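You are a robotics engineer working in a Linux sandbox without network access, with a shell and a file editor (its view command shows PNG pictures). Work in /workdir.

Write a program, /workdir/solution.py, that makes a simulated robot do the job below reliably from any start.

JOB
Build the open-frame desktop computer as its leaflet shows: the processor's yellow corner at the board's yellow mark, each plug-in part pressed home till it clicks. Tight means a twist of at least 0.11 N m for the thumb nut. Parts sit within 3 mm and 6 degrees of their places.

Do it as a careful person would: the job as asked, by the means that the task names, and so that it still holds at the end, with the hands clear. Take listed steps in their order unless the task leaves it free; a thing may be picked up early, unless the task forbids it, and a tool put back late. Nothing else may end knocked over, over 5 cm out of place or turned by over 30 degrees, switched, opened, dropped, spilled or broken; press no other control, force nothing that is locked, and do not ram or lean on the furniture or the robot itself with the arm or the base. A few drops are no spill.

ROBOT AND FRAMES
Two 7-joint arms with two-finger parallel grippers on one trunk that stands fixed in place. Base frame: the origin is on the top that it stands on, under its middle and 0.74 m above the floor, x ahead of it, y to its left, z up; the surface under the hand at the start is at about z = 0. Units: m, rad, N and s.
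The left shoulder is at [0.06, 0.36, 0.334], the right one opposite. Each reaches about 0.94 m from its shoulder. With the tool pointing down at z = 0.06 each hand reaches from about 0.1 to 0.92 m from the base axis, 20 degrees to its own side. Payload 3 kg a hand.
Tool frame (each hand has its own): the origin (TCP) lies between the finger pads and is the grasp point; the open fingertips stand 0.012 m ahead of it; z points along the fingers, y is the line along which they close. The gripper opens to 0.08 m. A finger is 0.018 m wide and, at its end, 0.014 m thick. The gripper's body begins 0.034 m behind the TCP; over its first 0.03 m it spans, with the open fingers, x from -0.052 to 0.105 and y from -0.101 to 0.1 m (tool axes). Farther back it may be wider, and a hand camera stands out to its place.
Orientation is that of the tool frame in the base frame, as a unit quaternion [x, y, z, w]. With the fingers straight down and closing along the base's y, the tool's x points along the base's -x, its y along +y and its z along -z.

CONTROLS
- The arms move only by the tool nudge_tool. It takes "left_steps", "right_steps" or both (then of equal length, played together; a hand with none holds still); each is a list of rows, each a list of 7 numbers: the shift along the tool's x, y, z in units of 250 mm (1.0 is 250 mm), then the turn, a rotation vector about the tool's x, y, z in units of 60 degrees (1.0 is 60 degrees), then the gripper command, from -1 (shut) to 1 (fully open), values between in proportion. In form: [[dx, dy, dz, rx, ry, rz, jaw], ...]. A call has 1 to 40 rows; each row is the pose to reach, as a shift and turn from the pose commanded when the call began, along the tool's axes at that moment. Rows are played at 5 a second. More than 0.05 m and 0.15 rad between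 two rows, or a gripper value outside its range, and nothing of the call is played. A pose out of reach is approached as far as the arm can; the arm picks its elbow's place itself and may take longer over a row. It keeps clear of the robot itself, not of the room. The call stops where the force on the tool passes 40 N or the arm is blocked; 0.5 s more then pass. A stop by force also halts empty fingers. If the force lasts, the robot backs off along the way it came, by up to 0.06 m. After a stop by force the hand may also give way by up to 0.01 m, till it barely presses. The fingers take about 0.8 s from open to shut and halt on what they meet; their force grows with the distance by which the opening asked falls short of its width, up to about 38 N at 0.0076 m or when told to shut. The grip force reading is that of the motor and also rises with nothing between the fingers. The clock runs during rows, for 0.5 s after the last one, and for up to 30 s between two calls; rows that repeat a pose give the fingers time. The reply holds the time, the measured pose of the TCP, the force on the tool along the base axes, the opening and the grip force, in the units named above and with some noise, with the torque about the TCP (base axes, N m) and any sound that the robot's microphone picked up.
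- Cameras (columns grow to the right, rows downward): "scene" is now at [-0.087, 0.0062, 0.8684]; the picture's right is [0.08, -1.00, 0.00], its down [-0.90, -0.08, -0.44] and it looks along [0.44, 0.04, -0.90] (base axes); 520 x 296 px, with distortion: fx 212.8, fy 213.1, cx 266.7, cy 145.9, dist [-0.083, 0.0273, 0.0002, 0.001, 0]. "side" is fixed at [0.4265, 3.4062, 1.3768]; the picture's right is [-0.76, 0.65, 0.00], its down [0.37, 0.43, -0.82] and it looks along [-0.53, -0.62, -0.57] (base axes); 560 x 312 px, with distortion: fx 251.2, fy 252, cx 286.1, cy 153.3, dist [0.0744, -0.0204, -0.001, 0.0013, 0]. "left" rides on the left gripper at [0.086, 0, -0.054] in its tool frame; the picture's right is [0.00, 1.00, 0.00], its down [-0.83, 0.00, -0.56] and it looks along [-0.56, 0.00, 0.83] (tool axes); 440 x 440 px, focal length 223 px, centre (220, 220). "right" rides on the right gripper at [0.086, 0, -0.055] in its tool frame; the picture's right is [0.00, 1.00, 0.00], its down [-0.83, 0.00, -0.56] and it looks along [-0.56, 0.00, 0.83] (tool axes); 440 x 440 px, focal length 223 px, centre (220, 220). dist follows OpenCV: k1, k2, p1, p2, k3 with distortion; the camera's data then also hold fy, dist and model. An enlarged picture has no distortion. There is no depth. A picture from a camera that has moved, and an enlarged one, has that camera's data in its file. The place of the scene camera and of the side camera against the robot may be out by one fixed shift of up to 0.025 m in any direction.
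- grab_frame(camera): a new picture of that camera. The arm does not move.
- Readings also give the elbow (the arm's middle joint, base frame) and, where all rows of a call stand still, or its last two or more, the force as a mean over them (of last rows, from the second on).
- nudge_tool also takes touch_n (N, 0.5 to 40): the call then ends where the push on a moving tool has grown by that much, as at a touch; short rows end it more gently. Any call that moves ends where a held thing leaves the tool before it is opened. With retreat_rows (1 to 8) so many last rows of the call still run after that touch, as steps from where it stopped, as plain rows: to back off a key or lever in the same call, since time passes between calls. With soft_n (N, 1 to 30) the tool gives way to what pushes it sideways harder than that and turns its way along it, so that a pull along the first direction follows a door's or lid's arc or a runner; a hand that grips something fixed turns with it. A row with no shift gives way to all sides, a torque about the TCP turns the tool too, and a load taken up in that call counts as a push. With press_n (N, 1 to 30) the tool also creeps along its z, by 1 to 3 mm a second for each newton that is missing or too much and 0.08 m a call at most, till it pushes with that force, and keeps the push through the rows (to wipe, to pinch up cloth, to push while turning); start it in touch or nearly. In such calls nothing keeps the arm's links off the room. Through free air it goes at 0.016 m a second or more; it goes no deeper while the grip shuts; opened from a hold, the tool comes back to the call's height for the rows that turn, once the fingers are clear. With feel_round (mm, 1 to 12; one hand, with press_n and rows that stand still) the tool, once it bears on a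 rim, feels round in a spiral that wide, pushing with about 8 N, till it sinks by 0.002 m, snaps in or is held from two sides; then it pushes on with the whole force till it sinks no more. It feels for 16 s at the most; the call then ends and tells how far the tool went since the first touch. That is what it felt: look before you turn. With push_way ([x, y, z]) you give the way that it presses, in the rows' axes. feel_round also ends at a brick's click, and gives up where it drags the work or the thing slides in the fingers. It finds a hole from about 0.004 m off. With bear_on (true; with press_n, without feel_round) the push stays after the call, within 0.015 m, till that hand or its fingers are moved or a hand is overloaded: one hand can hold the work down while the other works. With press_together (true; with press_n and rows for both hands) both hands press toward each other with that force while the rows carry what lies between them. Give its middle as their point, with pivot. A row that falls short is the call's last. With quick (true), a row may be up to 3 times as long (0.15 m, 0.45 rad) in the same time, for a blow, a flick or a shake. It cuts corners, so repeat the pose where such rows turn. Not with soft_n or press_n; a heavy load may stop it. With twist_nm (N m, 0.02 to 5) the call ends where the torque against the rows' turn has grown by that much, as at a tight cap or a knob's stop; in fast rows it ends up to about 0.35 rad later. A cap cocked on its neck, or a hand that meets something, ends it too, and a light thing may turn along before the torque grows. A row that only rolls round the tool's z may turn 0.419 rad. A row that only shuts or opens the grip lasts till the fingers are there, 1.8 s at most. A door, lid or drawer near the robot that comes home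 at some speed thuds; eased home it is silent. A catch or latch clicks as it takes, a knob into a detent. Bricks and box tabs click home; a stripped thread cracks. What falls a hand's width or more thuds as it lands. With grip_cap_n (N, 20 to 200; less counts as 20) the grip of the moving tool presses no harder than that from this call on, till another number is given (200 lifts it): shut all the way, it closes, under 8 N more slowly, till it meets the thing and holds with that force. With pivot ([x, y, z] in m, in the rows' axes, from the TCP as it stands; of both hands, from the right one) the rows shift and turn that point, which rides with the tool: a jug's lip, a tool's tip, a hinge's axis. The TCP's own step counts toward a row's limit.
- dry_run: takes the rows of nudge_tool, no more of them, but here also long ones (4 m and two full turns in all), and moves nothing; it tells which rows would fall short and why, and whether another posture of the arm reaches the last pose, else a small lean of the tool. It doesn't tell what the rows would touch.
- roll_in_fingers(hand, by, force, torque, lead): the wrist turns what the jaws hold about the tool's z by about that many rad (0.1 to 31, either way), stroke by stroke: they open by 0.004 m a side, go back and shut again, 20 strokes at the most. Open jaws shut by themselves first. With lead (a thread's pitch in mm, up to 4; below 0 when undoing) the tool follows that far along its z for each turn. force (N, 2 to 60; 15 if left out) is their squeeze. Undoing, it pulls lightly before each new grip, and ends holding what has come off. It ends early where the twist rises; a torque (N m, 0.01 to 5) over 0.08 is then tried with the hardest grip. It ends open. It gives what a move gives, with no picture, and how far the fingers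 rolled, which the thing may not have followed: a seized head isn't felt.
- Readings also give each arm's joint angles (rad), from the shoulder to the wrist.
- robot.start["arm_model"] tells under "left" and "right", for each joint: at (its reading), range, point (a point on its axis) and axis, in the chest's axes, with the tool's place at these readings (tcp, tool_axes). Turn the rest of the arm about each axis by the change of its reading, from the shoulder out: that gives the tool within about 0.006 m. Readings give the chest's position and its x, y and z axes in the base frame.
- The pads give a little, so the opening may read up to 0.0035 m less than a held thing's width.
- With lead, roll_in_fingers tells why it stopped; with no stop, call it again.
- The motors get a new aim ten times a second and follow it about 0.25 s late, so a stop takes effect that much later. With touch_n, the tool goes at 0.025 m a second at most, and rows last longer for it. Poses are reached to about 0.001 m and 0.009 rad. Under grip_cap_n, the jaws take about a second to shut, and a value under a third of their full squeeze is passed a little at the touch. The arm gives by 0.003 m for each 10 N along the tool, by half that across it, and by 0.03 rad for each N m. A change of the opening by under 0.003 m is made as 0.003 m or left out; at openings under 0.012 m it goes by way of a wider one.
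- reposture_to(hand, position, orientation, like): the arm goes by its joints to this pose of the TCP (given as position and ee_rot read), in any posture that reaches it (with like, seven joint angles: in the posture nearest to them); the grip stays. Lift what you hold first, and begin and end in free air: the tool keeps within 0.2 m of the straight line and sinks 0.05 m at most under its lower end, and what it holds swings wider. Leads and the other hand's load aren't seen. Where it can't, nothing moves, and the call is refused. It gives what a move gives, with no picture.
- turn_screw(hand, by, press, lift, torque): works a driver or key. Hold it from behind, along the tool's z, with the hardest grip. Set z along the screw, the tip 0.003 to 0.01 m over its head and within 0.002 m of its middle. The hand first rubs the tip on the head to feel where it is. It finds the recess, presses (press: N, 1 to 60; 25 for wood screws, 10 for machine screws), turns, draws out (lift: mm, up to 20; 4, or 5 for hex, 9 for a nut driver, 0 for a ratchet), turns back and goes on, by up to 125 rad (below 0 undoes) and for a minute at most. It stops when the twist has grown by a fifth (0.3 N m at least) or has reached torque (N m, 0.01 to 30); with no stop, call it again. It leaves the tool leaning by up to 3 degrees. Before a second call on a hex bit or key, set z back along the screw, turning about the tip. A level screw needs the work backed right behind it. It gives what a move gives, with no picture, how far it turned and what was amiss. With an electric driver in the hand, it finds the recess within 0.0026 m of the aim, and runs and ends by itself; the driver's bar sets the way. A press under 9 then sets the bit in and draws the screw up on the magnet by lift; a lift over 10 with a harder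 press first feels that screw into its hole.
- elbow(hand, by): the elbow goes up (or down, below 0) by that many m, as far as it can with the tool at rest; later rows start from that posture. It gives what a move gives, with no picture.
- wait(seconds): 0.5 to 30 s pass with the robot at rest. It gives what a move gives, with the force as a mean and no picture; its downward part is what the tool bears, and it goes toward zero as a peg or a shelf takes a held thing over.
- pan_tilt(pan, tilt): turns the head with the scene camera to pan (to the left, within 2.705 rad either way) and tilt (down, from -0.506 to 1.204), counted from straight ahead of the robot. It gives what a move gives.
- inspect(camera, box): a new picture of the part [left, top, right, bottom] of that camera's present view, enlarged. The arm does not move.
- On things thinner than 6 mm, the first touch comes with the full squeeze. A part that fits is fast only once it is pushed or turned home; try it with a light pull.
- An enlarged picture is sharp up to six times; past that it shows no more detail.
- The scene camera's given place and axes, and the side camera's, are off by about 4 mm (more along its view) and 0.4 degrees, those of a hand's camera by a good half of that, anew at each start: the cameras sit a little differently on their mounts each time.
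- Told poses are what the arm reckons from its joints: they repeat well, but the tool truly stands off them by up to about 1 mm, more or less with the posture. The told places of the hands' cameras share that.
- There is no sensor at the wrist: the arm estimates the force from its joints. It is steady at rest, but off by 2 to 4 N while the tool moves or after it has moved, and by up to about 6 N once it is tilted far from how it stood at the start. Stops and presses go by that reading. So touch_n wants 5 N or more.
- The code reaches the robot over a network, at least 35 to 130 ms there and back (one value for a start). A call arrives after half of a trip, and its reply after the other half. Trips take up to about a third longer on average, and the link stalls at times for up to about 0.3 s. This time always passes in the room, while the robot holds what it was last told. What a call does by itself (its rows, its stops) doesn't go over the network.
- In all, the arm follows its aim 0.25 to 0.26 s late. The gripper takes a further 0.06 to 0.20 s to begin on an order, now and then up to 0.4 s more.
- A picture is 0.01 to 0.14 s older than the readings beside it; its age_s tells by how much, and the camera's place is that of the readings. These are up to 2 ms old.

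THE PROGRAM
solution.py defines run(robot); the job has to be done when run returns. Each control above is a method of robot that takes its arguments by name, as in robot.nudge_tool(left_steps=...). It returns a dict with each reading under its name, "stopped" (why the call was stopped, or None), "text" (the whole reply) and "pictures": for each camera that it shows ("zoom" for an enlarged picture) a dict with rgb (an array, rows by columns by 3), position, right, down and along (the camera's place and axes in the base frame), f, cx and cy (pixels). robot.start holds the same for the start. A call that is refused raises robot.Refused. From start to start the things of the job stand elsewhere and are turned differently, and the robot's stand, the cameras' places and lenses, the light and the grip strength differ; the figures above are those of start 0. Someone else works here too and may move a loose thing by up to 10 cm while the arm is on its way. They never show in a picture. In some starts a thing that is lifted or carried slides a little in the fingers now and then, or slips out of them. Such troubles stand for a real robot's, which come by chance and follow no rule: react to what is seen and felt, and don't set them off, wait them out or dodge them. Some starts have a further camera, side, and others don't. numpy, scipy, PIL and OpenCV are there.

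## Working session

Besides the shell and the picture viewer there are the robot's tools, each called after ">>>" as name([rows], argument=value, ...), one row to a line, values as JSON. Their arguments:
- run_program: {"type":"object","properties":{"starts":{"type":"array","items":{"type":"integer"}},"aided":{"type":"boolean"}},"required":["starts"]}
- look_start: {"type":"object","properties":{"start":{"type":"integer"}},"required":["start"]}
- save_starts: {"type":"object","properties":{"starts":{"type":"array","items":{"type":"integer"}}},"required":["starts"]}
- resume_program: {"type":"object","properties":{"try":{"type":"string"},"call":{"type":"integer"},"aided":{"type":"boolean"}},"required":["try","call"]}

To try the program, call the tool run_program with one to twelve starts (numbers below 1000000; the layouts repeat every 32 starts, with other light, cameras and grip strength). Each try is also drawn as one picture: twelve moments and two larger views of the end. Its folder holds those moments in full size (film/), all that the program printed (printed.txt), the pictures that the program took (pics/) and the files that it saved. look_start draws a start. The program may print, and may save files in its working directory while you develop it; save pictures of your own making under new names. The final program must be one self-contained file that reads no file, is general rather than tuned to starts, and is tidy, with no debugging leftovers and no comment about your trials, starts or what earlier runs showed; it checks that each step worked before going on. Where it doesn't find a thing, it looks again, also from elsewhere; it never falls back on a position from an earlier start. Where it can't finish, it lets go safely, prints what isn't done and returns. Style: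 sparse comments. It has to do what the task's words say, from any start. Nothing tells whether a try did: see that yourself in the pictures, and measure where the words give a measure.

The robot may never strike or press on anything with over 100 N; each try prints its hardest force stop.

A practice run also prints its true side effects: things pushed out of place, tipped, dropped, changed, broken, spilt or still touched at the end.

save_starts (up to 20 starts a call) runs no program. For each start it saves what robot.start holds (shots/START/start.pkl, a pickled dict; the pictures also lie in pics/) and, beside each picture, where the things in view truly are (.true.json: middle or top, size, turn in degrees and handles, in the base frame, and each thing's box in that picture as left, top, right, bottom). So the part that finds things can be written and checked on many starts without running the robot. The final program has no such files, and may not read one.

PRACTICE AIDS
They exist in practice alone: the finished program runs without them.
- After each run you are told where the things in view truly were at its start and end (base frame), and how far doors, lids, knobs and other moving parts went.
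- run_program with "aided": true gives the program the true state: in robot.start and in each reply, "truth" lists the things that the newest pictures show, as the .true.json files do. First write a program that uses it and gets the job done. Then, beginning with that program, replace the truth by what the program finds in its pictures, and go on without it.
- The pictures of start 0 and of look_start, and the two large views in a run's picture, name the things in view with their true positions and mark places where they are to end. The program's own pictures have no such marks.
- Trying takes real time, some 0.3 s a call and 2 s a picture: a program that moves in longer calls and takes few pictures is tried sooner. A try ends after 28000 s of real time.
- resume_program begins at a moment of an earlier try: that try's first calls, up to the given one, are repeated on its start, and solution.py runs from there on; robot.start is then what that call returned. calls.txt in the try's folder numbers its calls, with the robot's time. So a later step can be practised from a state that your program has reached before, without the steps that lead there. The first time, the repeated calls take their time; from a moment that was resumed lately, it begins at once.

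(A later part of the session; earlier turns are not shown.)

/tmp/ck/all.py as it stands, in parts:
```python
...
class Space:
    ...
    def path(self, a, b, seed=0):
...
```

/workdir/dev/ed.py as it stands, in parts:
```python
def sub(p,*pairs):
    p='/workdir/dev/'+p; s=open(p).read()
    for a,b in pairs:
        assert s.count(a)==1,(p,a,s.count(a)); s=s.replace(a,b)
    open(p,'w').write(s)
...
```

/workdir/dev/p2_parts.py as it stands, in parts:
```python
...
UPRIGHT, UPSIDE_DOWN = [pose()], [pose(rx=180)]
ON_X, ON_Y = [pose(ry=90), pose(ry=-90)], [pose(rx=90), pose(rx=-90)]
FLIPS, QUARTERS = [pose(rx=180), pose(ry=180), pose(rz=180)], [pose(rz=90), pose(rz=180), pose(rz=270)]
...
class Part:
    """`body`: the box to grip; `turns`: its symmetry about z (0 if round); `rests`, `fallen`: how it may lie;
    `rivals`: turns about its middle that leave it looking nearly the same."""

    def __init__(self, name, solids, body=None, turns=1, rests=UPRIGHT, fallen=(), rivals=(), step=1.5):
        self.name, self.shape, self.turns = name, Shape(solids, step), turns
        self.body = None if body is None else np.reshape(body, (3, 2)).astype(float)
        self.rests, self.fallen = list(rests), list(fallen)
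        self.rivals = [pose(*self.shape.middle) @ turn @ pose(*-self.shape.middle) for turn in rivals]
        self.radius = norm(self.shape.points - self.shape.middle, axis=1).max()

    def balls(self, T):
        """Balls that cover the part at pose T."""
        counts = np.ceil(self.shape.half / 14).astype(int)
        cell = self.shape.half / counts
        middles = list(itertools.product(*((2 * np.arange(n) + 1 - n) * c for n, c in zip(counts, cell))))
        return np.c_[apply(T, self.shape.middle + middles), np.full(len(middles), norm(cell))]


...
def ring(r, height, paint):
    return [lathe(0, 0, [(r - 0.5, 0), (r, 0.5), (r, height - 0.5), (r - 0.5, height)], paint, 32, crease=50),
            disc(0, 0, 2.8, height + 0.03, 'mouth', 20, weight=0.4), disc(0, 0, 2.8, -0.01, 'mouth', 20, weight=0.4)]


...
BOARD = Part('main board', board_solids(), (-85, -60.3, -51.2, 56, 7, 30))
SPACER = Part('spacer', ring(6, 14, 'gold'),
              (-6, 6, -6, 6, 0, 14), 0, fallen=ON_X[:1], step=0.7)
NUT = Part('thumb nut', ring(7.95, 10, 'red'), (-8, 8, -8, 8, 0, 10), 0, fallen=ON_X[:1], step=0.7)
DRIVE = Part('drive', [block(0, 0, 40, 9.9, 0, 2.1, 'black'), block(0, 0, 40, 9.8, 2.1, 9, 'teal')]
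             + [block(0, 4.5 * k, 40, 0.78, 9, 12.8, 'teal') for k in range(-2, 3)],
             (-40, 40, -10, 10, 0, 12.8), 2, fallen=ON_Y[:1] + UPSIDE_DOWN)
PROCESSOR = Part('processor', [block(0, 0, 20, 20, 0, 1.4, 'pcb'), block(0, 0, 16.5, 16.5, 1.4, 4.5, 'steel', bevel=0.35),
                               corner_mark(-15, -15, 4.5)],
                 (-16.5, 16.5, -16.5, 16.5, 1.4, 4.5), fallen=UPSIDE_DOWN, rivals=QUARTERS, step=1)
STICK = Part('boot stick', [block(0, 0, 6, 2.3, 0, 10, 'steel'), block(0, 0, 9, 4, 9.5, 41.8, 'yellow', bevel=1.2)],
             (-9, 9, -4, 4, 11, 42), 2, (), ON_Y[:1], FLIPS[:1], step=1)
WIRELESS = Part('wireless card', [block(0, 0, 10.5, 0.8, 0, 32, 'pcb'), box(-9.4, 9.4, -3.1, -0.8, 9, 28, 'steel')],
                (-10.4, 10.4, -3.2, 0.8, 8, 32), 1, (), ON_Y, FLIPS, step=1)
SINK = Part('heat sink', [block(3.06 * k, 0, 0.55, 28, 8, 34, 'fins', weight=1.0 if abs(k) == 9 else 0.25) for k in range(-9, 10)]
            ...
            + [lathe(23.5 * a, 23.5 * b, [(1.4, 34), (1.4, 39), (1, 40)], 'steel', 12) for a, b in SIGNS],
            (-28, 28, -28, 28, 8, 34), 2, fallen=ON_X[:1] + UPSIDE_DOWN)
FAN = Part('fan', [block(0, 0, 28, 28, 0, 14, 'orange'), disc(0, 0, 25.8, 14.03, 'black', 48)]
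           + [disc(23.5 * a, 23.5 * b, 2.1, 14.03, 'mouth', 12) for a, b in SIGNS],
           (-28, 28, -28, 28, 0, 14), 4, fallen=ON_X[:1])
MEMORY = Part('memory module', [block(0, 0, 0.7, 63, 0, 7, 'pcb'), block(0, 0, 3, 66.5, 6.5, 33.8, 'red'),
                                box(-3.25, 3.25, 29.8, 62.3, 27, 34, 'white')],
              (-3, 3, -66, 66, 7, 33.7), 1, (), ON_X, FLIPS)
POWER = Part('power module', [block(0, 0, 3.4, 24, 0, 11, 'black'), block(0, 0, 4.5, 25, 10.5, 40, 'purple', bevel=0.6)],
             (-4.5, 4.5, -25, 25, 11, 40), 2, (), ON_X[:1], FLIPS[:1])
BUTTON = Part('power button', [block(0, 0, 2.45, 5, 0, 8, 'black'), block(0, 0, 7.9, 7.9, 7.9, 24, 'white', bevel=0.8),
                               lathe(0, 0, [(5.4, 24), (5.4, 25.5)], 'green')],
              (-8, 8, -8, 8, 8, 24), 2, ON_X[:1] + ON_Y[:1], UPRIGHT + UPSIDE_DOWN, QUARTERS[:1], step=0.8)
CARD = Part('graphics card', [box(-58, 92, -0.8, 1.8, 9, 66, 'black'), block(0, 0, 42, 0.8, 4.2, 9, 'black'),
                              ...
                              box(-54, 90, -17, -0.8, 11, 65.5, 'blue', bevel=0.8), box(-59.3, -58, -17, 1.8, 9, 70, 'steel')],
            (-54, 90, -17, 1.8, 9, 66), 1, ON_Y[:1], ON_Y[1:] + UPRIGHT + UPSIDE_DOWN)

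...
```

```bash
cd /workdir && sed -n 300,600p dev/p7_job.py; cat dev/dev.py dev/m1.py dev/ck.py dev/ed.py; cat lg.py
```

```text
            self.find_seat(seat, views + [arm.frame_on(points, 45)])
            if thing.part in (SPACER, NUT):
                self.find_stud(arm, seat)
            self.regard(arm)
            if doubtful or thing.part in (MEMORY, CARD):
                self.side_look(arm, seat)
            if near(before, thing.local, 5, 3):
                log('rise', rise, 'depth', self.depth(arm))  #dbg
                return rise
        self.put_down(arm)

    def find_seat(self, seat, views):
        base = seat.base
        self.bench.dress(views, base)
        fit = search(base.part.shape, [base.T], views, grid((6, 6, 0), 1.5), (3, 3, 1, 0, 0, 1), 'table', 1.5, pose(*seat.T[:3, 3]))
        log('base', fit.score, (fit.T @ seat.local - seat.T)[:3, 3], show(fit.T)[[0, 1, 2, 5]])  #dbg
        dump('base', self.robot, views, base.part.shape, base.T, fit.T)  #dbg
        if fit.score > 0.25:
            base.put(fit.T, base.on)
        return fit.score > 0.25

    def side_look(self, arm, seat):
        """The other hand looks from the side how the held part stands over its seat."""
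        other, thing, base, space, options = arm.other, arm.held, seat.base, arm.other.space(), []
        target = apply(seat.T, (0, 0, seat.mouth + 15))
        for side, aside, (far, high) in itertools.product((90, -90), (0, -25, 25), ((290, 170), (250, 130), (360, 220))):
            heading = yaw_of(arm.T) + side + aside
            tool = hand_down(*apply(pose(*target, rz=heading), (far - 86, 0, high - 54)), heading + 180, -8)
            cost, q = other.posture(tool, space, True, False)
            options.append((cost + abs(aside) / 25, tool, q))
        cost, tool, q = min(options, key=lambda option: option[0])
        log('side look', cost, show(tool))  #dbg
        if q is None or not other.go(tool, q):
            return
        other.open_to(80)
        views = self.bench.dress([other.frame_on(np.vstack([thing.points, target - (0, 0, 30)]), 30)], base)
        fit = search(base.part.shape, [base.T], views, grid((4, 4, 0), 1), (2, 2, 1, 0, 0, 0.5), 'table', 1, pose(*target))
        dump('sideb', self.robot, views, base.part.shape, base.T, fit.T)  #dbg
        log('  base', fit.score, (fit.T @ seat.local - seat.T)[:3, 3])  #dbg
        if fit.score > 0.25:
            views[0].T = base.T @ inv(fit.T) @ views[0].T
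            guesses = [arm.T @ pose(ry=angle) @ thing.local for angle in range(-6, 7, 2)]
            fit = search(thing.part.shape, guesses, self.bench.dress(views, thing), grid((5, 0, 5), 1) @ arm.T[:3, :3].T,
                         (2, 0.05, 2, 0.05, 2, 0.05), 'any', 1, arm.T)
            dump('side', self.robot, views, thing.part.shape, thing.T, fit.T)  #dbg
            log('  part', fit.score, untwist(inv(arm.T) @ fit.T @ inv(thing.local))[[0, 1, 2, 4]])  #dbg
            if fit.score > 0.4:
                thing.put(fit.T, arm)

    def find_stud(self, arm, seat):
        tip = shifted(seat.T, z=seat.mouth - 9.2)
        views = self.bench.dress([arm.frame_on(apply(tip, STUD.shape.points), 8)], self.bench.frame)
        fit = search(STUD.shape, [tip], views, grid((2, 2, 0), 0.25), (1, 1, 0, 0, 0, 0), 'any', 0.25)
        log('stud', fit.score, (fit.T - tip)[:2, 3])  #dbg
        dump('stud', self.robot, views, STUD.shape, tip, fit.T)  #dbg
        if fit.score > 0.45:
            seat.local = seat.local @ inv(tip) @ fit.T

    def tool_at(self, arm, seat, rise):
        return shifted(seat.T, z=rise) @ inv(arm.held.local)

    def height(self, arm, seat):
        return arm.held.T[2, 3] - seat.T[2, 3]

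    def set_in(self, arm, seat):
        """Sets the held part in and lets it go; tells whether it is home."""
        thing, clicks = arm.held, self.bench.clicks
        for attempt in range(4):
            rise = self.align(arm, seat, attempt > 0)
            if self.lower(arm, seat, rise, attempt > 1):
                break
        else:
            self.put_down(arm)
        if seat.part is NUT:
            return self.screw_down(arm, seat)
        self.ease(arm)
        arm.open_to(loosened(arm.width + 1))
        thing.put(seat.T, seat.base)
        arm.move(shifted(arm.aim, z=30), step=8)
        arm.rise()
        if self.bench.clicks > clicks:
            return True
        if rise and not self.sits(arm, thing, seat):
            return False
        if seat.clicks:
            self.press(thing)
        return self.bench.clicks > clicks or not seat.clicks

    def lower(self, arm, seat, rise, firm):
        """Lowers the held part to `rise` above its seat, or into it; feels about if it rests on the rim."""
        clicks = self.bench.clicks
        arm.move(self.tool_at(arm, seat, seat.mouth + 8), step=8)
        for x, y in ASIDE:
            def at(height):
                return self.tool_at(arm, seat, height) @ pose(x, y)
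            arm.move(at(seat.mouth + 3), step=4, touch_n=10)
            rest, level, hard = arm.force[2], arm.moment, False
            arm.move(at(rise or -3.5), step=2, touch_n=7)
            log('lowered', x, y, untwist(inv(seat.T) @ arm.held.T)[:3], arm.force[2] - rest)  #dbg
            if rise:
                if self.height(arm, seat) < rise + 1.2:
                    return True
            elif not seat.clicks:
                if self.height(arm, seat) < (6.8 if seat.part is NUT else 3.5):
                    return True
            else:
                inside = self.height(arm, seat) < seat.mouth - 2.5
                self.push(arm, rest, 12, clicks, level)
                hard = firm or self.height(arm, seat) < seat.mouth - 2
                if hard:
                    self.push(arm, rest, 24 if inside else 32, clicks)
                log('pushed', untwist(inv(seat.T) @ arm.held.T)[:3])  #dbg
                if self.bench.clicks > clicks or inside:
                    return True
            arm.move(at(seat.mouth + 4), step=4)
            if hard:
                break
        arm.move(self.tool_at(arm, seat, seat.mouth + 20), step=8)
        return False

    def push(self, arm, rest, most, clicks, level=None):
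        """Pushes down by steps until it clicks, the force has grown from `rest` by `most` or the moment has left `level`."""
        for _ in range(20):
            log('push', arm.T[2, 3], arm.force[2] - rest, 0 if level is None else (arm.moment - level) @ arm.T[:3, 1])  #dbg
            lopsided = level is not None and abs((arm.moment - level) @ arm.T[:3, 1]) > 0.42
            if self.bench.clicks > clicks or arm.force[2] - rest > most or lopsided or not arm.move(shifted(arm.aim, z=-1.5), step=1):
                break

    def ease(self, arm):
        arm.move(shifted(arm.aim, z=max(0.0, arm.T[2, 3] - arm.aim[2, 3])))

    def sits(self, arm, thing, seat):
        """Looks from above whether a part that was let go lies within its seat."""
        arm.open_to(max(arm.jaw, 50))
        if not self.viewpoint(arm, arm.aim @ pose(z=(inv(arm.aim) @ thing.T)[2, 3] - thing.part.body[2, 1]), 30):
            return True
        views = [arm.frame_on(thing.points, 20)]
        self.find_seat(seat, views)
        if not self.locate(thing, views, 4.5):
            raise Lost
        off = untwist(inv(seat.T) @ thing.T)
        log('sits', off)  #dbg
        return np.abs(off[:2]).max() < 1.3 and abs(off[5]) < 3

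    def press(self, thing):
        """Presses on the part's top with shut fingers."""
        planner = Planner(self.bench, thing)
        top = apply(thing.T, (0, 0, thing.part.body[2, 1] + 12))
        tools = [hand_down(*top, yaw_of(thing.T) + yaw) for yaw in range(0, 360, 90)]
        options = [(tightness(room_for(tool, 0, planner.things)), None, tool) for tool in tools]
        (_, _, tool), arm = min(((planner.easiest(arm, options), arm) for arm in self.bench.arms),
                                key=lambda pair: pair[0][0] + 0.002 * gap(pair[1].T, thing.T)[0])
        if tool is not None and self.viewpoint(arm, tool, 25):
            arm.open_to(0)
            self.come_near(arm, shifted(tool, z=25))
            arm.move(shifted(tool, z=10), step=8)
            rest, clicks = arm.force[2], self.bench.clicks
            arm.move(shifted(tool, z=-3), step=2, touch_n=6)
            self.push(arm, rest, 33, clicks)
            log('pressed', arm.T[2, 3] - tool[2, 3], self.bench.clicks - clicks)  #dbg
            arm.move(shifted(tool, z=25), step=8)
            arm.rise()

    # ---- the thumb nuts

    def rolls(self, arm, tool, nut):
        """The hand's poses along one stroke."""
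        ends = []
        for end in Planner(self.bench, nut).arc(tool):
            reached, q = 0, arm.q
            for angle in np.linspace(0, end, 13):
                (q,), (solved,) = arm.chain.solve(tool @ pose(rz=angle), [q], rounds=6)
                if not solved or arm.space().clearance(q, False)[0] < 0:
                    break
                reached = angle
            ends.append(reached)
        span = max(ends[1] - ends[0], 10)
        log('arc', ends, show(tool))  #dbg
        return [tool @ pose(rz=angle) for angle in np.linspace(ends[0], ends[0] + span, int(span / 23.5) + 2)], span

    def screw_down(self, arm, seat):
        """Turns the nut by strokes until it has come down and resists; tells whether its thread took."""
        nut, squeeze = arm.held, arm.squeeze
        rolls, span = self.rolls(arm, screwing(arm.aim, seat), nut)
        self.ease(arm)
        arm.open_to(NUT_OPENING)
        nut.put(shifted(seat.T, z=4.3), seat.base)
        arm.move(rolls[0])
        first, down, turned_by = self.nut_height(arm, nut), 0.0, 0.0
        stroke = [(T, 0) for T in rolls + rolls[-1:]] + [(T, NUT_OPENING) for T in rolls[::-1] + rolls[:1]]
        count = 40 // len(stroke)
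        while down < 3.2 and turned_by < (3600 if down > 0.7 else 1200):
            if turned_by == 0 or down < 0.3 and turned_by > 400:
                for _ in range(int(200 / span) + 1):
                    arm.move(rolls[0] @ pose(z=-0.5))
                    arm.open_to(0)
                    arm.move(rolls[-1] @ pose(z=0.7))
                    arm.open_to(NUT_OPENING)
                arm.move(rolls[0])
            arm.play(stroke * count)
            turned_by += count * span
            down = first - self.nut_height(arm, nut)
            log('strokes', turned_by, down)  #dbg
        stops = []
        while down > 0.7 and len(stops) * span < 1200 and sum(stops[-5:]) < 3:
            arm.move(rolls[0])
            arm.open_to(0)
            stops.append(not arm.move(rolls[-1], twist_nm=0.007 * squeeze))
            arm.open_to(NUT_OPENING)
        arm.move(rolls[0])
        if stops:
            for _ in range(int(300 / (count * span)) + 1):
                arm.play(stroke * count)
            down = first - self.nut_height(arm, nut)
        log('nut end', ''.join('.X'[s] for s in stops), down, first - seat.T[2, 3], 'N', squeeze, 't', self.robot.t)  #dbg
        arm.move(shifted(arm.aim, z=35), step=8)
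        arm.rise()
        if stops and sum(stops[-5:]) < 3 and down < 3.2:
            raise Trouble('a thumb nut does not come tight')
        return bool(stops)

    def nut_height(self, arm, nut):
        views = self.bench.dress([arm.frame_on(nut.points, 10)], nut)
        fit = search(NUT.shape, [nut.T], views, grid((0, 1, 5), 0.5) @ arm.T[:3, :3].T, (0.1, 1, 2, 0, 0, 0), 'any', 0.5, arm.T)
        log('  nut seen', fit.score, (fit.T - nut.T)[:3, 3])  #dbg
        return fit.T[2, 3]

    def withdraw(self):
        for arm in self.bench.arms:
            if arm.held:
                with contextlib.suppress(Lost, Trouble):
                    self.put_down(arm)
                if arm.held and arm.width < 0.7:
                    self.bench.things.remove(arm.held)
        for arm in self.bench.arms:
            with contextlib.suppress(Lost, Trouble):
                arm.park()


def run(robot):
    job = Job(robot)
    try:
        job.bench.overview()
        job.bench.survey()
        job.list_seats()
        job.build()
    except (Trouble, robot.Refused) as trouble:
        undone = ', '.join(seat.part.name for seat in job.seats) or 'every step'
        print(f'Stopped: {trouble}. Not done: {undone}.')
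    job.withdraw()

import pickle, time, traceback, json, base64, warnings
warnings.filterwarnings('ignore', 'Gimbal')
np.set_printoptions(suppress=True, precision=2, linewidth=200)
LOG = open('log.txt', 'w')
PARTS = {k: v for k, v in globals().items() if isinstance(v, Part)}
def log(*a):
    print(*[round(float(x), 2) if isinstance(x, (float, np.floating)) else ','.join('%.1f' % v for v in x) if isinstance(x, np.ndarray) and x.ndim == 1 else x for x in a], file=LOG, flush=True)
def show(T):
    return np.r_[T[:3, 3], Rotation.from_matrix(T[:3, :3]).as_euler('xyz', degrees=True)]
class Spy:
    def __init__(s, robot):
        s.r = robot; s.start = robot.start; s.Refused = robot.Refused; s.n = 0; s.full = open('full.txt', 'w'); s.t = 0; s.t0 = time.time()
    def __getattr__(s, name):
        def f(**kw):
            s.n += 1
            brief = {k: (np.round(v[-1], 3).tolist(), len(v)) if k.endswith('_steps') else v for k, v in kw.items()}
            try: r = getattr(s.r, name)(**kw)
            except s.Refused as e:
                log('#%d' % s.n, name, 'REFUSED', e); print('#%d' % s.n, name, brief, 'REFUSED', e, file=s.full, flush=True); raise
            print('#%d' % s.n, name, brief, '\n' + r['text'], file=s.full, flush=True)
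            s.t = r.get('t', s.t)
            if name == 'inspect' or name == 'wait' and 'heard' not in r['text'] and not r['stopped']: pass
            else:
                extra = [l for l in r['text'].split('\n') if l and not l.startswith(('t:', 'left_', 'right_', 'chest', 'head pan', 'left joints allow', 'right joints allow', 'stops so far'))]
                side = kw.get('hand') or ('left' if 'left_steps' in kw else 'right')
                opts = {k: v for k, v in kw.items() if not k.endswith('_steps') and k not in ('hand', 'position', 'orientation', 'like')}
                if (extra or set(opts) - {'touch_n', 'pan', 'tilt'} or r['stopped']) and side + '_position' in r:
                    log('#%d' % s.n, name, opts, 'z %.1f F' % (1000 * r[side + '_position'][2]), np.array(r[side + '_contact_force']), 'Mz', r[side + '_moment'][2], 'w %.1f' % (1000 * r[side + '_grip_width']), ' | '.join(extra).replace('the force on the tool changed by as much as was asked', 'TOUCH').replace("; the commanded pose now lies on the row's line, as far along as the tool got", ' (on line)'))
            return r
        return f
def checkpoint(job, label, *_):
    import io, sys, types
    def plain(o, memo):
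        if isinstance(o, Spy): return ('@', 'robot')
        if isinstance(o, Part): return ('@', [k for k, v in PARTS.items() if v is o][0])
        if type(o).__name__ in ('Thing', 'Arm', 'Bench', 'Job', 'Chain', 'Seat', 'Grip'):
            if id(o) not in memo:
                memo[id(o)] = None; memo[id(o)] = (type(o).__name__, {k: plain(v, memo) for k, v in o.__dict__.items()})
            return ('#', id(o))
        if isinstance(o, list): return [plain(x, memo) for x in o]
        if isinstance(o, tuple): return ('()', [plain(x, memo) for x in o])
        if isinstance(o, dict): return ('{}', [(plain(k, memo), plain(v, memo)) for k, v in o.items()])
        if isinstance(o, View): return None
        return o
    memo = {}; root = plain(job, memo)
    pickle.dump((job.robot.n, root, memo), open('ck_%s.pk' % label, 'wb'))
    log('== checkpoint', label, 'call', job.robot.n, 't', job.robot.t, 'real %.0f' % (time.time() - job.robot.t0))
def restore(data, robot):
    n, root, memo = pickle.loads(data); made = {k: object.__new__(globals()[c]) for k, (c, _) in memo.items()}
    def back(o):
        if isinstance(o, list): return [back(x) for x in o]
        if isinstance(o, tuple):
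            t, v = o
            return (robot if v == 'robot' else PARTS[v]) if t == '@' else made[v] if t == '#' else tuple(back(x) for x in v) if t == '()' else {back(a): back(b) for a, b in v}
        return o
    for k, (c, d) in memo.items(): made[k].__dict__.update({a: back(b) for a, b in d.items()})
    robot.n = n
    return back(root)
def dump(tag, robot, views, shape, T0, T):
    names = {id(p.shape): k for k, p in PARTS.items()}
    def name(sh): return names.get(id(sh)) or [(s.points, s.paint) for s in sh.solids]
    pickle.dump(dict(shape=name(shape), T0=T0, T=T, views=[dict(rgb=v.rgb, f=v.f, c=v.c, T=v.T, others=[(name(s), X) for s, X in v.others]) for v in views]), open('%03d_%s.pk' % (robot.n, tag), 'wb'))
def run(robot):
    robot=Spy(robot)
    try:
        if STATE: job=restore(STATE,robot); [a.read(robot.start) for a in job.bench.arms]
        else: job=Job(robot)
        try:
            if not STATE:
                job.bench.overview(); job.bench.survey(); job.list_seats(); checkpoint(job,'survey')
            job.build()
        except (Trouble, robot.Refused) as e:
            log('STOPPED',e,traceback.format_exc()); print('Stopped:',e,len(job.seats))
        job.withdraw(); log('END',robot.n,robot.t)
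    except Exception: log('EXC',traceback.format_exc()); print('EXC')
import glob,os,sys
os.makedirs('/tmp/ck',exist_ok=True)
_src=''.join(open(p).read() for p in sorted(glob.glob('/workdir/dev/p[0-9]_*.py')))+'\n'+open('/workdir/dev/dev.py').read().replace("open('log.txt', 'w')","sys.stdout")
open('/tmp/ck/all.py','w').write(_src); exec(compile(_src,'/tmp/ck/all.py','exec'))
class Dummy: n=0
def state(run,label): return restore(open(f'/workdir/runs/{run}/ck_{label}.pk','rb').read(),Dummy())
def sub(p,*pairs):
    p='/workdir/dev/'+p; s=open(p).read()
    for a,b in pairs:
        assert s.count(a)==1,(p,a,s.count(a)); s=s.replace(a,b)
    open(p,'w').write(s)
def cut(p,a,b,new):
    p='/workdir/dev/'+p; s=open(p).read(); i=s.index(a); j=s.index(b,i) if b else len(s)
    open(p,'w').write(s[:i]+new+s[j:])
"""lg.py RUN [skip-regex] [from-regex]: compact log"""
import sys,re,glob
f=glob.glob(f'runs/{sys.argv[1]}*/log.txt')[0]; skip=sys.argv[2] if len(sys.argv)>2 else '^$'; on=len(sys.argv)<4; out=[]
for l in open(f):
    l=l.rstrip()
    on=on or re.search(sys.argv[3],l)
    if not on or re.search(skip,l): continue
    if l.startswith('push '):
        v=list(map(float,l.split()[1:])); p=' %.1f/%.0f'%tuple(v[:2])+('/%.2f'%v[2] if len(v)>2 and abs(v[2])>0.2 else '')
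        if out and out[-1].startswith('push '): out[-1]+=p
        else: out.append('push'+p)
    else: out.append(re.sub(r'nudge_tool |reposture_to |stopped \((left|right) hand\): |; the commanded pose is now the measured one','',l).replace('-0.0,','0,')[:230])
print('\n'.join(out))
```

```bash
cd /workdir && cat > /tmp/e.py <<'EOF'
import sys; sys.path.insert(0,'/workdir/dev')
from ed import *
sub('p2_parts.py',
 ('`rests`, `fallen`: how it may lie;','`rests`: how it is laid out;'),
 ('rests=UPRIGHT, fallen=(), rivals=()','rests=UPRIGHT, rivals=()'),
 ('        self.rests, self.fallen = list(rests), list(fallen)\n','        self.rests = list(rests)\n'),
 ("""SPACER = Part('spacer', ring(6, 14, 'gold'),
              (-6, 6, -6, 6, 0, 14), 0, fallen=ON_X[:1], step=0.7)""","SPACER = Part('spacer', ring(6, 14, 'gold'), (-6, 6, -6, 6, 0, 14), 0, step=0.7)"),
 ("(-8, 8, -8, 8, 0, 10), 0, fallen=ON_X[:1], step=0.7)","(-8, 8, -8, 8, 0, 10), 0, step=0.7)"),
 (", 2, fallen=ON_Y[:1] + UPSIDE_DOWN)",", 2)"),
 ("fallen=UPSIDE_DOWN, rivals=QUARTERS","rivals=QUARTERS"),
 ("2, (), ON_Y[:1], FLIPS[:1], step=1)","2, rivals=FLIPS[:1], step=1)"),
 ("1, (), ON_Y, FLIPS, step=1)","rivals=FLIPS, step=1)"),
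 (", 2, fallen=ON_X[:1] + UPSIDE_DOWN)",", 2)"),
 (", 4, fallen=ON_X[:1])",", 4)"),
 ("1, (), ON_X, FLIPS)","rivals=FLIPS)"),
 ("2, (), ON_X[:1], FLIPS[:1])","2, rivals=FLIPS[:1])"),
 ("ON_X[:1] + ON_Y[:1], UPRIGHT + UPSIDE_DOWN, QUARTERS[:1], step=0.8)","ON_X[:1] + ON_Y[:1], QUARTERS[:1], step=0.8)"),
 ("1, ON_Y[:1], ON_Y[1:] + UPRIGHT + UPSIDE_DOWN)","1, ON_Y[:1])"),
)
EOF
python3 /tmp/e.py; grep -n "fallen" dev/p*.py; cat dev/off.py | head -60; cat sh.py; ls runs | tail -20; ls runs/033_start0 | head -20; cat dev/m6.py
```

```text
import json,glob,os,sys,numpy as np,cv2
from scipy.spatial.transform import Rotation as Rot
def load(f):
    j=json.load(open(f[:-4]+'.json')); j['rgb']=cv2.imread(f)[:,:,::-1].copy(); j['file']=f
    for k in('position','right','down','along'): j[k]=np.array(j[k])
    return j
def camRT(c):
    M=np.c_[c['right'],c['down'],c['along']]; U,_,V=np.linalg.svd(M); return U@V,c['position']
def session(d):
    f=sorted(glob.glob(d+'/pics/*_zoom.png')); tags=[l.split()[1:4] for l in open(d+'/printed.txt') if l.startswith('VIEW')]
    S={}
    for a,t in zip(f,tags): 
        c=load(a); c['tag']=t; S.setdefault(t[0],[]).append(c)
    return S
def sheet(ims,out,cols,scale=1):
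    ims=[cv2.resize(i,None,fx=scale,fy=scale,interpolation=cv2.INTER_CUBIC if scale>1 else cv2.INTER_AREA) if scale!=1 else i for i in ims]
    h=max(i.shape[0] for i in ims);w=max(i.shape[1] for i in ims);r=(len(ims)+cols-1)//cols
    M=np.zeros((r*h,cols*w,3),np.uint8)
    for k,i in enumerate(ims): M[k//cols*h:k//cols*h+i.shape[0],k%cols*w:k%cols*w+i.shape[1]]=i if i.ndim==3 else i[...,None]
    cv2.imwrite(out,M[:,:,::-1])
def gam(im,g=.6):
    x=im/255.; x=x/max(np.percentile(x,99.5),.2); return (np.clip(x,0,1)**g*255).astype(np.uint8)
for _f in ('p0_base','p1_fit','p2_parts','p2_find','p3_arm','p4_hand','p5_bench','dbg'):
    if os.path.exists(f'/workdir/dev/{_f}.py'): exec(open(f'/workdir/dev/{_f}.py').read())
np.set_printoptions(suppress=True,precision=3,linewidth=170)
def camT(c):
    T=np.eye(4); T[:3,:3],p=camRT(c); T[:3,3]=p*1000; return T
def ortho(view,T,x0,x1,y0,y1,res=.15,gridmm=10,g=.6):
    xs=np.arange(x0,x1,res); ys=np.arange(y1,y0,-res); X,Y=np.meshgrid(xs,ys)
    uv=view.project(apply(T,np.stack([X,Y,0*X],-1))).astype(np.float32)
    im=cv2.remap(gam(view.rgb,g),uv,None,cv2.INTER_CUBIC)
    if gridmm:
        ov=im.copy()
        for x in np.arange(np.ceil(x0/gridmm)*gridmm,x1,gridmm):
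            u=int(round((x-x0)/res)); cv2.line(ov,(u,0),(u,im.shape[0]),(0,255,255),1); cv2.putText(im,'%d'%x,(u+2,12),0,.4,(255,255,0),1)
        for y in np.arange(np.ceil(y0/gridmm)*gridmm,y1,gridmm):
            v=int(round((y1-y)/res)); cv2.line(ov,(0,v),(im.shape[1],v),(0,255,255),1); cv2.putText(im,'%d'%y,(2,v-2),0,.4,(255,255,0),1)
        im=cv2.addWeighted(im,.75,ov,.25,0)
    return im
def bind(shape):
    """per sample: solid, vertex a, vertex b, t"""
    out=[]
    for s in shape.samples:
        so=shape.solids[int(s[14])]; best=None
        for a,b,n1,n2 in so.edges:
            if np.allclose(n1,s[6:9]) and np.allclose(n2,s[9:12]):
                t=(s[:3]-a)@(b-a)/((b-a)@(b-a))
                if -1e-6<=t<=1+1e-6 and norm(a+t*(b-a)-s[:3])<1e-5: best=(a,b,t);break
        a,b,t=best
        out.append((int(s[14]),norm(so.points-a,axis=1).argmin(),norm(so.points-b,axis=1).argmin(),t))
    return out
def bundle(build,par,pics,T,C=None,sigC=(1e-4,)*6,sigT=(3,3,3,1,1,2),sigD=(.4,.4,.4,.08,.08,.08),ground='table',reach=(1.5,1.5,1,1,.7,.7,.5,.5,.4,.4),sigP=2.,fixed=(),D=None,step=1.5,others=None):
    """T: part pose; C: camera correction; D: per-view deviation"""
    C=np.eye(4) if C is None else C; par=dict(par); names=[k for k in par if k not in fixed]; par0=dict(par)
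    views=[View(c,c['T'] if 'T' in c else camT(c),c.get('others',())) for c in pics]; told=[v.T for v in views]
    D=np.zeros((len(pics),6)) if D is None else D.copy(); totC=np.zeros(6); totT=np.zeros(6); n=len(names)
    for span in reach:
        sh=Shape(build(par),step)
        off=np.cumsum([0]+[len(s.points) for s in sh.solids])
        ia=np.zeros(len(sh.samples),int); ib=ia.copy(); tt=np.zeros(len(ia))
"""sh.py RUN pattern... : overlays of dumped fits -> v/a.png"""
import sys; sys.path.insert(0,'dev')
from off import *
ims=[]
for pat in sys.argv[2:]:
    for f in sorted(glob.glob(f'runs/{sys.argv[1]}*/{pat}*.pk')):
        sh,T0,T,vs,n=case(f)
        for v in vs:
            im=overlay(v,[(sh,T)],1.0).copy(); cv2.putText(im,os.path.basename(f)[:-3],(2,14),0,.5,(255,255,0),1); ims.append(im)
sheet(ims,'v/a.png',min(4,len(ims)),.9 if len(ims)>6 else 1)
024_start0
025_start0
026_start0
027_start0
028_start0
029_start0
030_start1
030_start2
030_start3
030_start6
031_start3
032_start3
033_start0
033_start1
033_start2
033_start4
033_start5
033_start6
033_start7
033_start9
059_loc.pk
063_loc.pk
070_held.pk
074_base.pk
076_held.pk
080_base.pk
082_stud.pk
084_held.pk
098_loc.pk
1016_loc.pk
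1020_loc.pk
1027_held.pk
102_loc.pk
1030_base.pk
1032_held.pk
1036_base.pk
1038_held.pk
1076_loc.pk
1080_loc.pk
1087_held.pk
import re
def run(robot):
    robot=Spy(robot)
    try:
        job=Job(robot); b=job.bench; b.overview(); L,R=b.arms; out=[]; rng=np.random.default_rng(0)
        # side pictures of the right hand
        for k,yaw in enumerate((0,-50)):
            R.go(hand_down(380,-120,230,yaw)); L.go(hand_down(380,300,290,-90,-30))
            v=L.look(2.6,apply(R.T,(20,0,-90))); dump('hand',robot,[v],hand_shape(80),R.T,R.T)
        L.park()
        R.open_to(28)
        for lean in 40,45,50,55,60:
            T=hand_down(150,-30,70,0,0); T=pose(150,-130,60,rz=60)@pose(ry=lean)@hand_down(0,0,0,0)
            if lean==40: R.park()
            T=pose(560,-380,60,rz=170)@pose(ry=lean)@hand_down(0,0,0,0)
            if R.go(T):
                R.move(shifted(T,z=-25),step=5); R.move(shifted(T,z=-55),step=2,touch_n=7); log('table',lean,show(R.T),R.moment,'tips',12*np.cos(np.radians(lean))+9*np.sin(np.radians(lean))); R.move(T,step=8)
            else: log('nogo',lean)
        for arm,c,phi,cam,lean0,n in (L,(60,360),0,180,45,50),(R,(60,360),-45,180,45,70),(R,(60,360),-45,0,15,60),(R,(0,0),15,0,15,30),(L,(0,0),15,180,40,30):
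            b.use(arm); arm.open_to(28)
            def at(r,z,psi,lean,dphi=0): return pose(c[0],c[1],0,rz=phi+dphi)@pose(r,0,z,rz=psi)@pose(ry=lean)@hand_down(0,0,0,180+cam)
            if not arm.go(at(230,130,0,lean0)): log('nogo',arm.side,c); continue
            for i in range(n):
                psi=rng.uniform(-75,75); lean=rng.uniform(25,60) if cam else rng.uniform(-5,24); z=rng.choice([15,15,15,40,70,100]); dphi=rng.uniform(-25,25)
                rows=[at(240,z,psi,lean,dphi),at(40,z,psi,lean,dphi)]
                steps=[[*(untwist(inv(arm.aim)@T)/np.repeat([250,60],3)).tolist(),-0.3] for T in rows]
                t=robot.r.dry_run(**{arm.side+'_steps':steps})['text']
                m=re.search(r'short: row 2 \(row 2: ([^;]*); short by ([\d.]+) m and ([\d.]+) rad',t)
                out.append((arm.side,c,phi+dphi,cam,psi,lean,z,arm.q,t,m and at(40+1000*float(m[2]),z,psi,lean,dphi)))
        pickle.dump((out,{a.side:a.chain.__dict__ for a in b.arms}),open('dry.pk','wb'))
    except Exception: log('EXC',traceback.format_exc()); print('EXC')
```

```bash
cd /workdir && for s in 0 1 2 4 5 6 7 9; do echo "== $s"; grep -nE "LOST|left the tool|thud|SLID|PUT DOWN|checkpoint" runs/033_start$s/log.txt | grep -vE "checkpoint (1[1-46-9]|[1-9]) " | cut -c1-170 | head -24; done
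```

```text
== 0
24:== checkpoint survey call 54 t 55.1 real 81
101:== checkpoint 15 call 247 t 299.3 real 266
178:regard thumb nut 0.16 0.2,-0.1,0.1,0.0 0.74 0.0,0.0,2.1,-0.0 SLID
315:== checkpoint 10 call 850 t 1436.0 real 1084
339:regard boot stick 0.46 0.0,0.1,0.1,-0.0 0.63 -0.9,0.0,1.1,-0.1 SLID
569:#1288 nudge_tool {'touch_n': 25} z 76.8 F 1.5,2.4,0.2 Mz 0.09 w 23.7 stopped in row 2 (right hand): the held thing left the tool; the commanded pose is now the measur
570:LOST power module 419.5,-175.1,39.0,0.3,-0.3,90.2
576:LOST power module 587.5,106.9,68.5,-40.8,90.0,0.0
584:LOST power module 587.4,147.8,67.8,160.8,82.4,144.8
592:LOST power module 591.1,145.4,59.8,58.0,81.7,44.1
598:LOST power module 590.8,80.0,59.7,-75.4,90.0,0.0
618:LOST power module 604.1,133.8,77.6,171.7,65.1,157.6
== 1
24:== checkpoint survey call 55 t 62.4 real 85
31:#74 reposture_to {} z 99.1 F -0.7,1.4,-0.2 Mz -0.04 w 0.0 stopped (left hand): the held thing left the tool; the commanded pose is now the measured one
32:LOST spacer 383.7,31.0,84.7,-1.4,-1.5,2.1
57:LOST spacer 410.3,92.1,11.8,20.8,-5.9,-65.2
67:#141 reposture_to {} z 98.0 F 0.2,1.7,-1.0 Mz 0.0 w 0.0 stopped (left hand): the held thing left the tool; the commanded pose is now the measured one
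68:LOST spacer 291.9,3.5,83.2,-0.1,-0.6,-17.4
145:== checkpoint 15 call 328 t 450.3 real 412
393:== checkpoint 10 call 1103 t 1787.3 real 1293
456:LOST heat sink 529.9,-80.4,-0.5,-0.3,-0.3,88.9
466:PUT DOWN heat sink
468:LOST heat sink 520.2,280.9,0.3,-0.2,-1.9,94.4
474:LOST heat sink 513.3,292.4,22.0,-110.2,-88.7,-155.0
484:PUT DOWN heat sink
486:LOST heat sink 519.9,279.5,0.0,-0.4,2.3,92.6
616:regard memory module 0.58 -0.2,0.0,0.1,-0.0 0.72 -0.1,-0.0,0.2,2.2 SLID
639:PUT DOWN memory module
641:LOST memory module 100.1,-120.4,0.4,-0.1,0.2,32.2
== 2
24:== checkpoint survey call 55 t 61.8 real 72
63:PUT DOWN spacer
65:LOST spacer 120.0,200.0,-0.8,0.1,-0.0,0.0
118:== checkpoint 15 call 276 t 378.1 real 333
381:== checkpoint 10 call 1091 t 1790.1 real 1272
390:#1110 reposture_to {} z 91.5 F 0.6,1.8,-0.5 Mz 0.33 w 0.0 stopped (left hand): the held thing left the tool; the commanded pose is now the measured one
391:LOST processor 481.1,56.0,77.8,-0.6,4.3,140.9
417:regard boot stick 0.47 0.2,0.1,0.4,-0.0 0.64 -0.8,-0.0,1.3,-0.1 SLID
485:regard fan 0.18 -0.2,0.0,-0.1,-0.0 0.75 0.2,0.1,2.5,-0.1 SLID
508:regard memory module 0.42 0.1,0.1,0.1,-0.0 0.66 -0.2,0.2,0.5,4.7 SLID
559:regard memory module 0.53 -0.8,-0.1,0.1,-0.3 0.66 -0.0,-0.0,-1.0,-1.1 SLID
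580:regard memory module 0.53 -0.6,0.1,-0.1,-0.3 0.66 -0.2,0.2,-0.5,-1.3 SLID
601:PUT DOWN memory module
603:LOST memory module 140.0,200.0,-0.1,0.2,-0.1,25.9
613:PUT DOWN memory module
615:LOST memory module 123.0,201.3,3.5,-61.7,89.8,-65.6
625:PUT DOWN memory module
627:LOST memory module 123.0,199.8,2.9,42.6,89.9,42.1
638:PUT DOWN memory module
640:LOST memory module 122.7,200.3,2.2,89.9,90.0,89.9
651:PUT DOWN memory module
653:LOST memory module 123.0,199.8,2.7,-173.4,89.8,-173.2
663:PUT DOWN memory module
664:#1575 nudge_tool {'touch_n': 10} z 82.0 F 2.1,0.5,1.2 Mz -0.09 w 0.0 stopped in row 1 (right hand): the held thing left the tool; the commanded pose is now the measur
== 4
24:== checkpoint survey call 56 t 65.0 real 84
103:== checkpoint 15 call 249 t 325.9 real 283
342:regard drive 0.62 0.1,-0.1,-0.0,-0.0 0.76 -0.7,-0.1,-0.0,0.7 SLID
361:== checkpoint 10 call 1044 t 1728.6 real 1193
370:#1062 reposture_to {} z 109.2 F -1.4,-1.8,-0.2 Mz -0.04 w 0.0 stopped (right hand): the held thing left the tool; the commanded pose is now the measured one
371:LOST processor 428.4,70.2,95.1,0.4,2.7,-119.4
558:regard power button 0.53 0.9,0.0,0.6,0.0 0.64 0.5,0.1,1.4,0.0 SLID
616:regard graphics card 0.47 -0.1,0.0,0.1,-0.2 0.59 -1.1,0.0,-0.1,-0.1 SLID
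640:== checkpoint 0 call 1560 t 2410.0 real 1652
== 5
24:== checkpoint survey call 53 t 54.5 real 81
98:== checkpoint 15 call 236 t 275.7 real 254
321:regard drive 0.6 -0.1,-0.0,0.1,0.6 0.77 0.1,-0.0,-0.1,2.5 SLID
339:== checkpoint 10 call 938 t 1486.5 real 1098
432:#1114 reposture_to {} z 90.8 F -0.1,1.7,1.8 Mz 0.07 w 0.0 stopped (right hand): the held thing left the tool; the commanded pose is now the measured one
433:LOST fan 522.3,-67.9,75.9,0.3,-2.6,1.6
466:regard memory module 0.55 0.6,0.2,0.2,0.2 0.77 -0.3,0.2,1.2,2.9 SLID
567:PUT DOWN memory module
569:LOST memory module 80.4,120.5,0.5,-0.0,-0.3,-59.3
580:PUT DOWN memory module
582:LOST memory module 88.4,105.0,4.3,-20.3,-89.9,-38.8
592:PUT DOWN memory module
594:LOST memory module 88.7,105.1,3.8,172.2,-89.8,128.3
604:PUT DOWN memory module
606:LOST memory module 89.0,105.1,4.3,-106.5,-89.7,47.2
616:PUT DOWN memory module
618:LOST memory module 88.8,105.1,4.6,90.4,-89.9,-150.1
629:PUT DOWN memory module
631:LOST memory module 88.5,104.9,3.3,-57.8,-89.7,-2.1
641:PUT DOWN memory module
643:LOST memory module 87.9,105.1,3.5,-5.1,-89.7,-54.7
653:PUT DOWN memory module
655:LOST memory module 88.6,105.0,3.7,90.4,-89.9,-150.0
== 6
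24:== checkpoint survey call 112 t 132.8 real 132
99:== checkpoint 15 call 292 t 357.6 real 308
336:== checkpoint 10 call 967 t 1527.2 real 1084
390:#1064 nudge_tool {'touch_n': 25} z 59.0 F 1.3,0.5,-0.5 Mz -0.33 w 0.0 stopped in row 2 (right hand): the held thing left the tool; the commanded pose is now the measu
391:LOST wireless card 423.1,-381.9,32.5,-0.0,-0.2,-81.1
== 7
24:== checkpoint survey call 110 t 130.3 real 153
27:LOST spacer 440.2,-130.0,0.0,0.0,0.0,0.0
32:LOST spacer 540.1,-155.4,8.9,-91.0,90.0,0.0
77:LOST spacer 537.1,-226.2,82.6,-83.5,79.6,-173.5
== 9
24:== checkpoint survey call 113 t 140.8 real 153
74:LOST spacer 462.2,275.9,0.8,0.0,-0.1,20.0
105:== checkpoint 15 call 309 t 395.8 real 331
193:#588 reposture_to {} z 121.9 F -1.2,-0.8,-3.1 Mz -0.06 w 0.0 heard: thud | stopped (left hand): the held thing left the tool; the commanded pose is now the measured o
194:LOST thumb nut 223.7,6.3,107.8,-1.2,-0.4,-81.0
205:PUT DOWN thumb nut
207:LOST thumb nut 143.2,36.1,6.6,90.4,-1.7,-140.4
219:PUT DOWN thumb nut
221:LOST thumb nut 135.3,38.5,6.9,93.7,85.1,113.2
232:PUT DOWN thumb nut
234:LOST thumb nut 138.2,44.5,6.6,86.6,-86.6,23.0
246:PUT DOWN thumb nut
248:LOST thumb nut 137.2,35.7,7.4,90.5,-0.1,150.7
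261:PUT DOWN thumb nut
263:LOST thumb nut 137.7,44.1,7.0,89.8,-0.9,29.4
270:PUT DOWN thumb nut
272:LOST thumb nut 135.3,38.0,6.8,-85.7,89.9,-64.9
288:PUT DOWN thumb nut
290:LOST thumb nut 141.1,44.8,6.6,39.8,-87.0,41.2
```

```bash
cd /workdir && grep checkpoint runs/033_start4/log.txt; sed -n 95,132p dev/off.py; cat dev/dbg.py
```

```text
== checkpoint survey call 56 t 65.0 real 84
== checkpoint 19 call 93 t 130.6 real 132
== checkpoint 18 call 128 t 172.8 real 165
== checkpoint 17 call 176 t 233.5 real 213
== checkpoint 16 call 212 t 277.3 real 244
== checkpoint 15 call 249 t 325.9 real 283
== checkpoint 14 call 647 t 961.9 real 706
== checkpoint 13 call 754 t 1186.0 real 844
== checkpoint 12 call 890 t 1453.1 real 1015
== checkpoint 11 call 990 t 1652.4 real 1148
== checkpoint 10 call 1044 t 1728.6 real 1193
== checkpoint 9 call 1118 t 1830.3 real 1252
== checkpoint 8 call 1161 t 1883.2 real 1285
== checkpoint 7 call 1195 t 1922.8 real 1306
== checkpoint 6 call 1235 t 1971.4 real 1339
== checkpoint 5 call 1276 t 2016.1 real 1366
== checkpoint 4 call 1321 t 2073.9 real 1403
== checkpoint 3 call 1377 t 2158.0 real 1473
== checkpoint 2 call 1450 t 2262.9 real 1549
== checkpoint 1 call 1493 t 2312.7 real 1582
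== checkpoint 0 call 1560 t 2410.0 real 1652
class P_(dict):
    __getattr__=dict.__getitem__
def slotp(name,x,y,a,b,h): return {name+'x':x,name+'y':y,name+'a':a,name+'b':b,name+'h':h}
def slotb(p,n,paint,z0=0,**k): return box(p[n+'x']-p[n+'a'],p[n+'x']+p[n+'a'],p[n+'y']-p[n+'b'],p[n+'y']+p[n+'b'],z0,p[n+'h'],paint,**k)
def survey(s):
    d=(glob.glob(f'/workdir/runs/00[89]_start{s}')+glob.glob(f'/workdir/runs/*_start{s}'))[0]
    f=sorted(glob.glob(d+'/pics/*_zoom.png')); T={}
    for l in json.load(open(d+'/truth.json')):
        for t in (l or []): T[(t['name'],tuple(t['centre']))]=t
    return [load(a) for a in f],list(T.values()),d
def pics(run):
    return {int(os.path.basename(f)[:3]):load(f) for f in sorted(glob.glob(f'/workdir/runs/{run}/pics/*_zoom.png'))}
import pickle
def case(f):
    d=pickle.load(open(f,'rb')); sh=lambda n: globals()[n].shape if isinstance(n,str) else Shape([Solid(p,c,weight=0) for p,c in n])
    vs=[View(dict(rgb=v['rgb'],f=v['f'],cx=v['c'][0]+.5,cy=v['c'][1]+.5),v['T'],[(sh(n),X) for n,X in v['others']]) for v in d['views']]
    for v in vs: v.close=True
    return sh(d['shape']),d['T0'],d['T'],vs,d['shape']
MOUNT = pose(86.0, 0, -54.5) @ pose(ry=-34.1) @ pose(rz=90)
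def replay(run,use_fix=False):
    """call number -> picture dict with corrected pose T and tool pose"""
    import re,ast
    P=list(pics(run).values()); out={}; tool={}; fix={}; k=0
    for l in open(f'/workdir/runs/{run}/log.txt'):
        m=re.match(r'calibration (left|right) \[(.*?)\]',l)
        if m and use_fix: fix[m[1]]=pose(*-np.array(m[2].split(),float))
    for l in open(f'/workdir/runs/{run}/full.txt'):
        m=re.match(r'(left|right)_(position|ee_rot): (\[.*\])',l)
        if m:
            T=tool.setdefault(m[1],np.eye(4)); v=np.array(ast.literal_eval(m[3]))
            if m[2]=='position': T[:3,3]=1000*v
            else: T[:3,:3]=Rot.from_quat(v).as_matrix()
        m=re.match(r"#(\d+) inspect \{'camera': '(\w+)'",l)
        if m:
            c=P[k]; k+=1; c['T']=camT(c)
            if m[2] in tool: c['tool']=t=tool[m[2]].copy(); c['T']=t@fix.get(m[2],np.eye(4))@inv(t)@c['T']
            out[int(m[1])]=c
    return out
def overlay(view, things, scale=2, ground='any', g=.6):
    x=view.rgb/255.; x=x/max(np.percentile(x,99.5),.2); im=(np.clip(x,0,1)**g*255).astype(np.uint8)
    im=cv2.resize(im,None,fx=scale,fy=scale,interpolation=cv2.INTER_CUBIC)
    for shape,T in things:
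        o=Outline(shape,T,view,ground,most=4000)
        for (u,v),w in zip((o.uv+.5)*scale-.5,o.weight):
            cv2.circle(im,(int(round(u*16)),int(round(v*16))),16,(255,0,255) if w>.4 else (0,255,255),-1,cv2.LINE_AA,4)
    return im
def show(T):
    return np.round(np.r_[T[:3,3],Rotation.from_matrix(T[:3,:3]).as_euler('xyz',degrees=True)],2).tolist()
```

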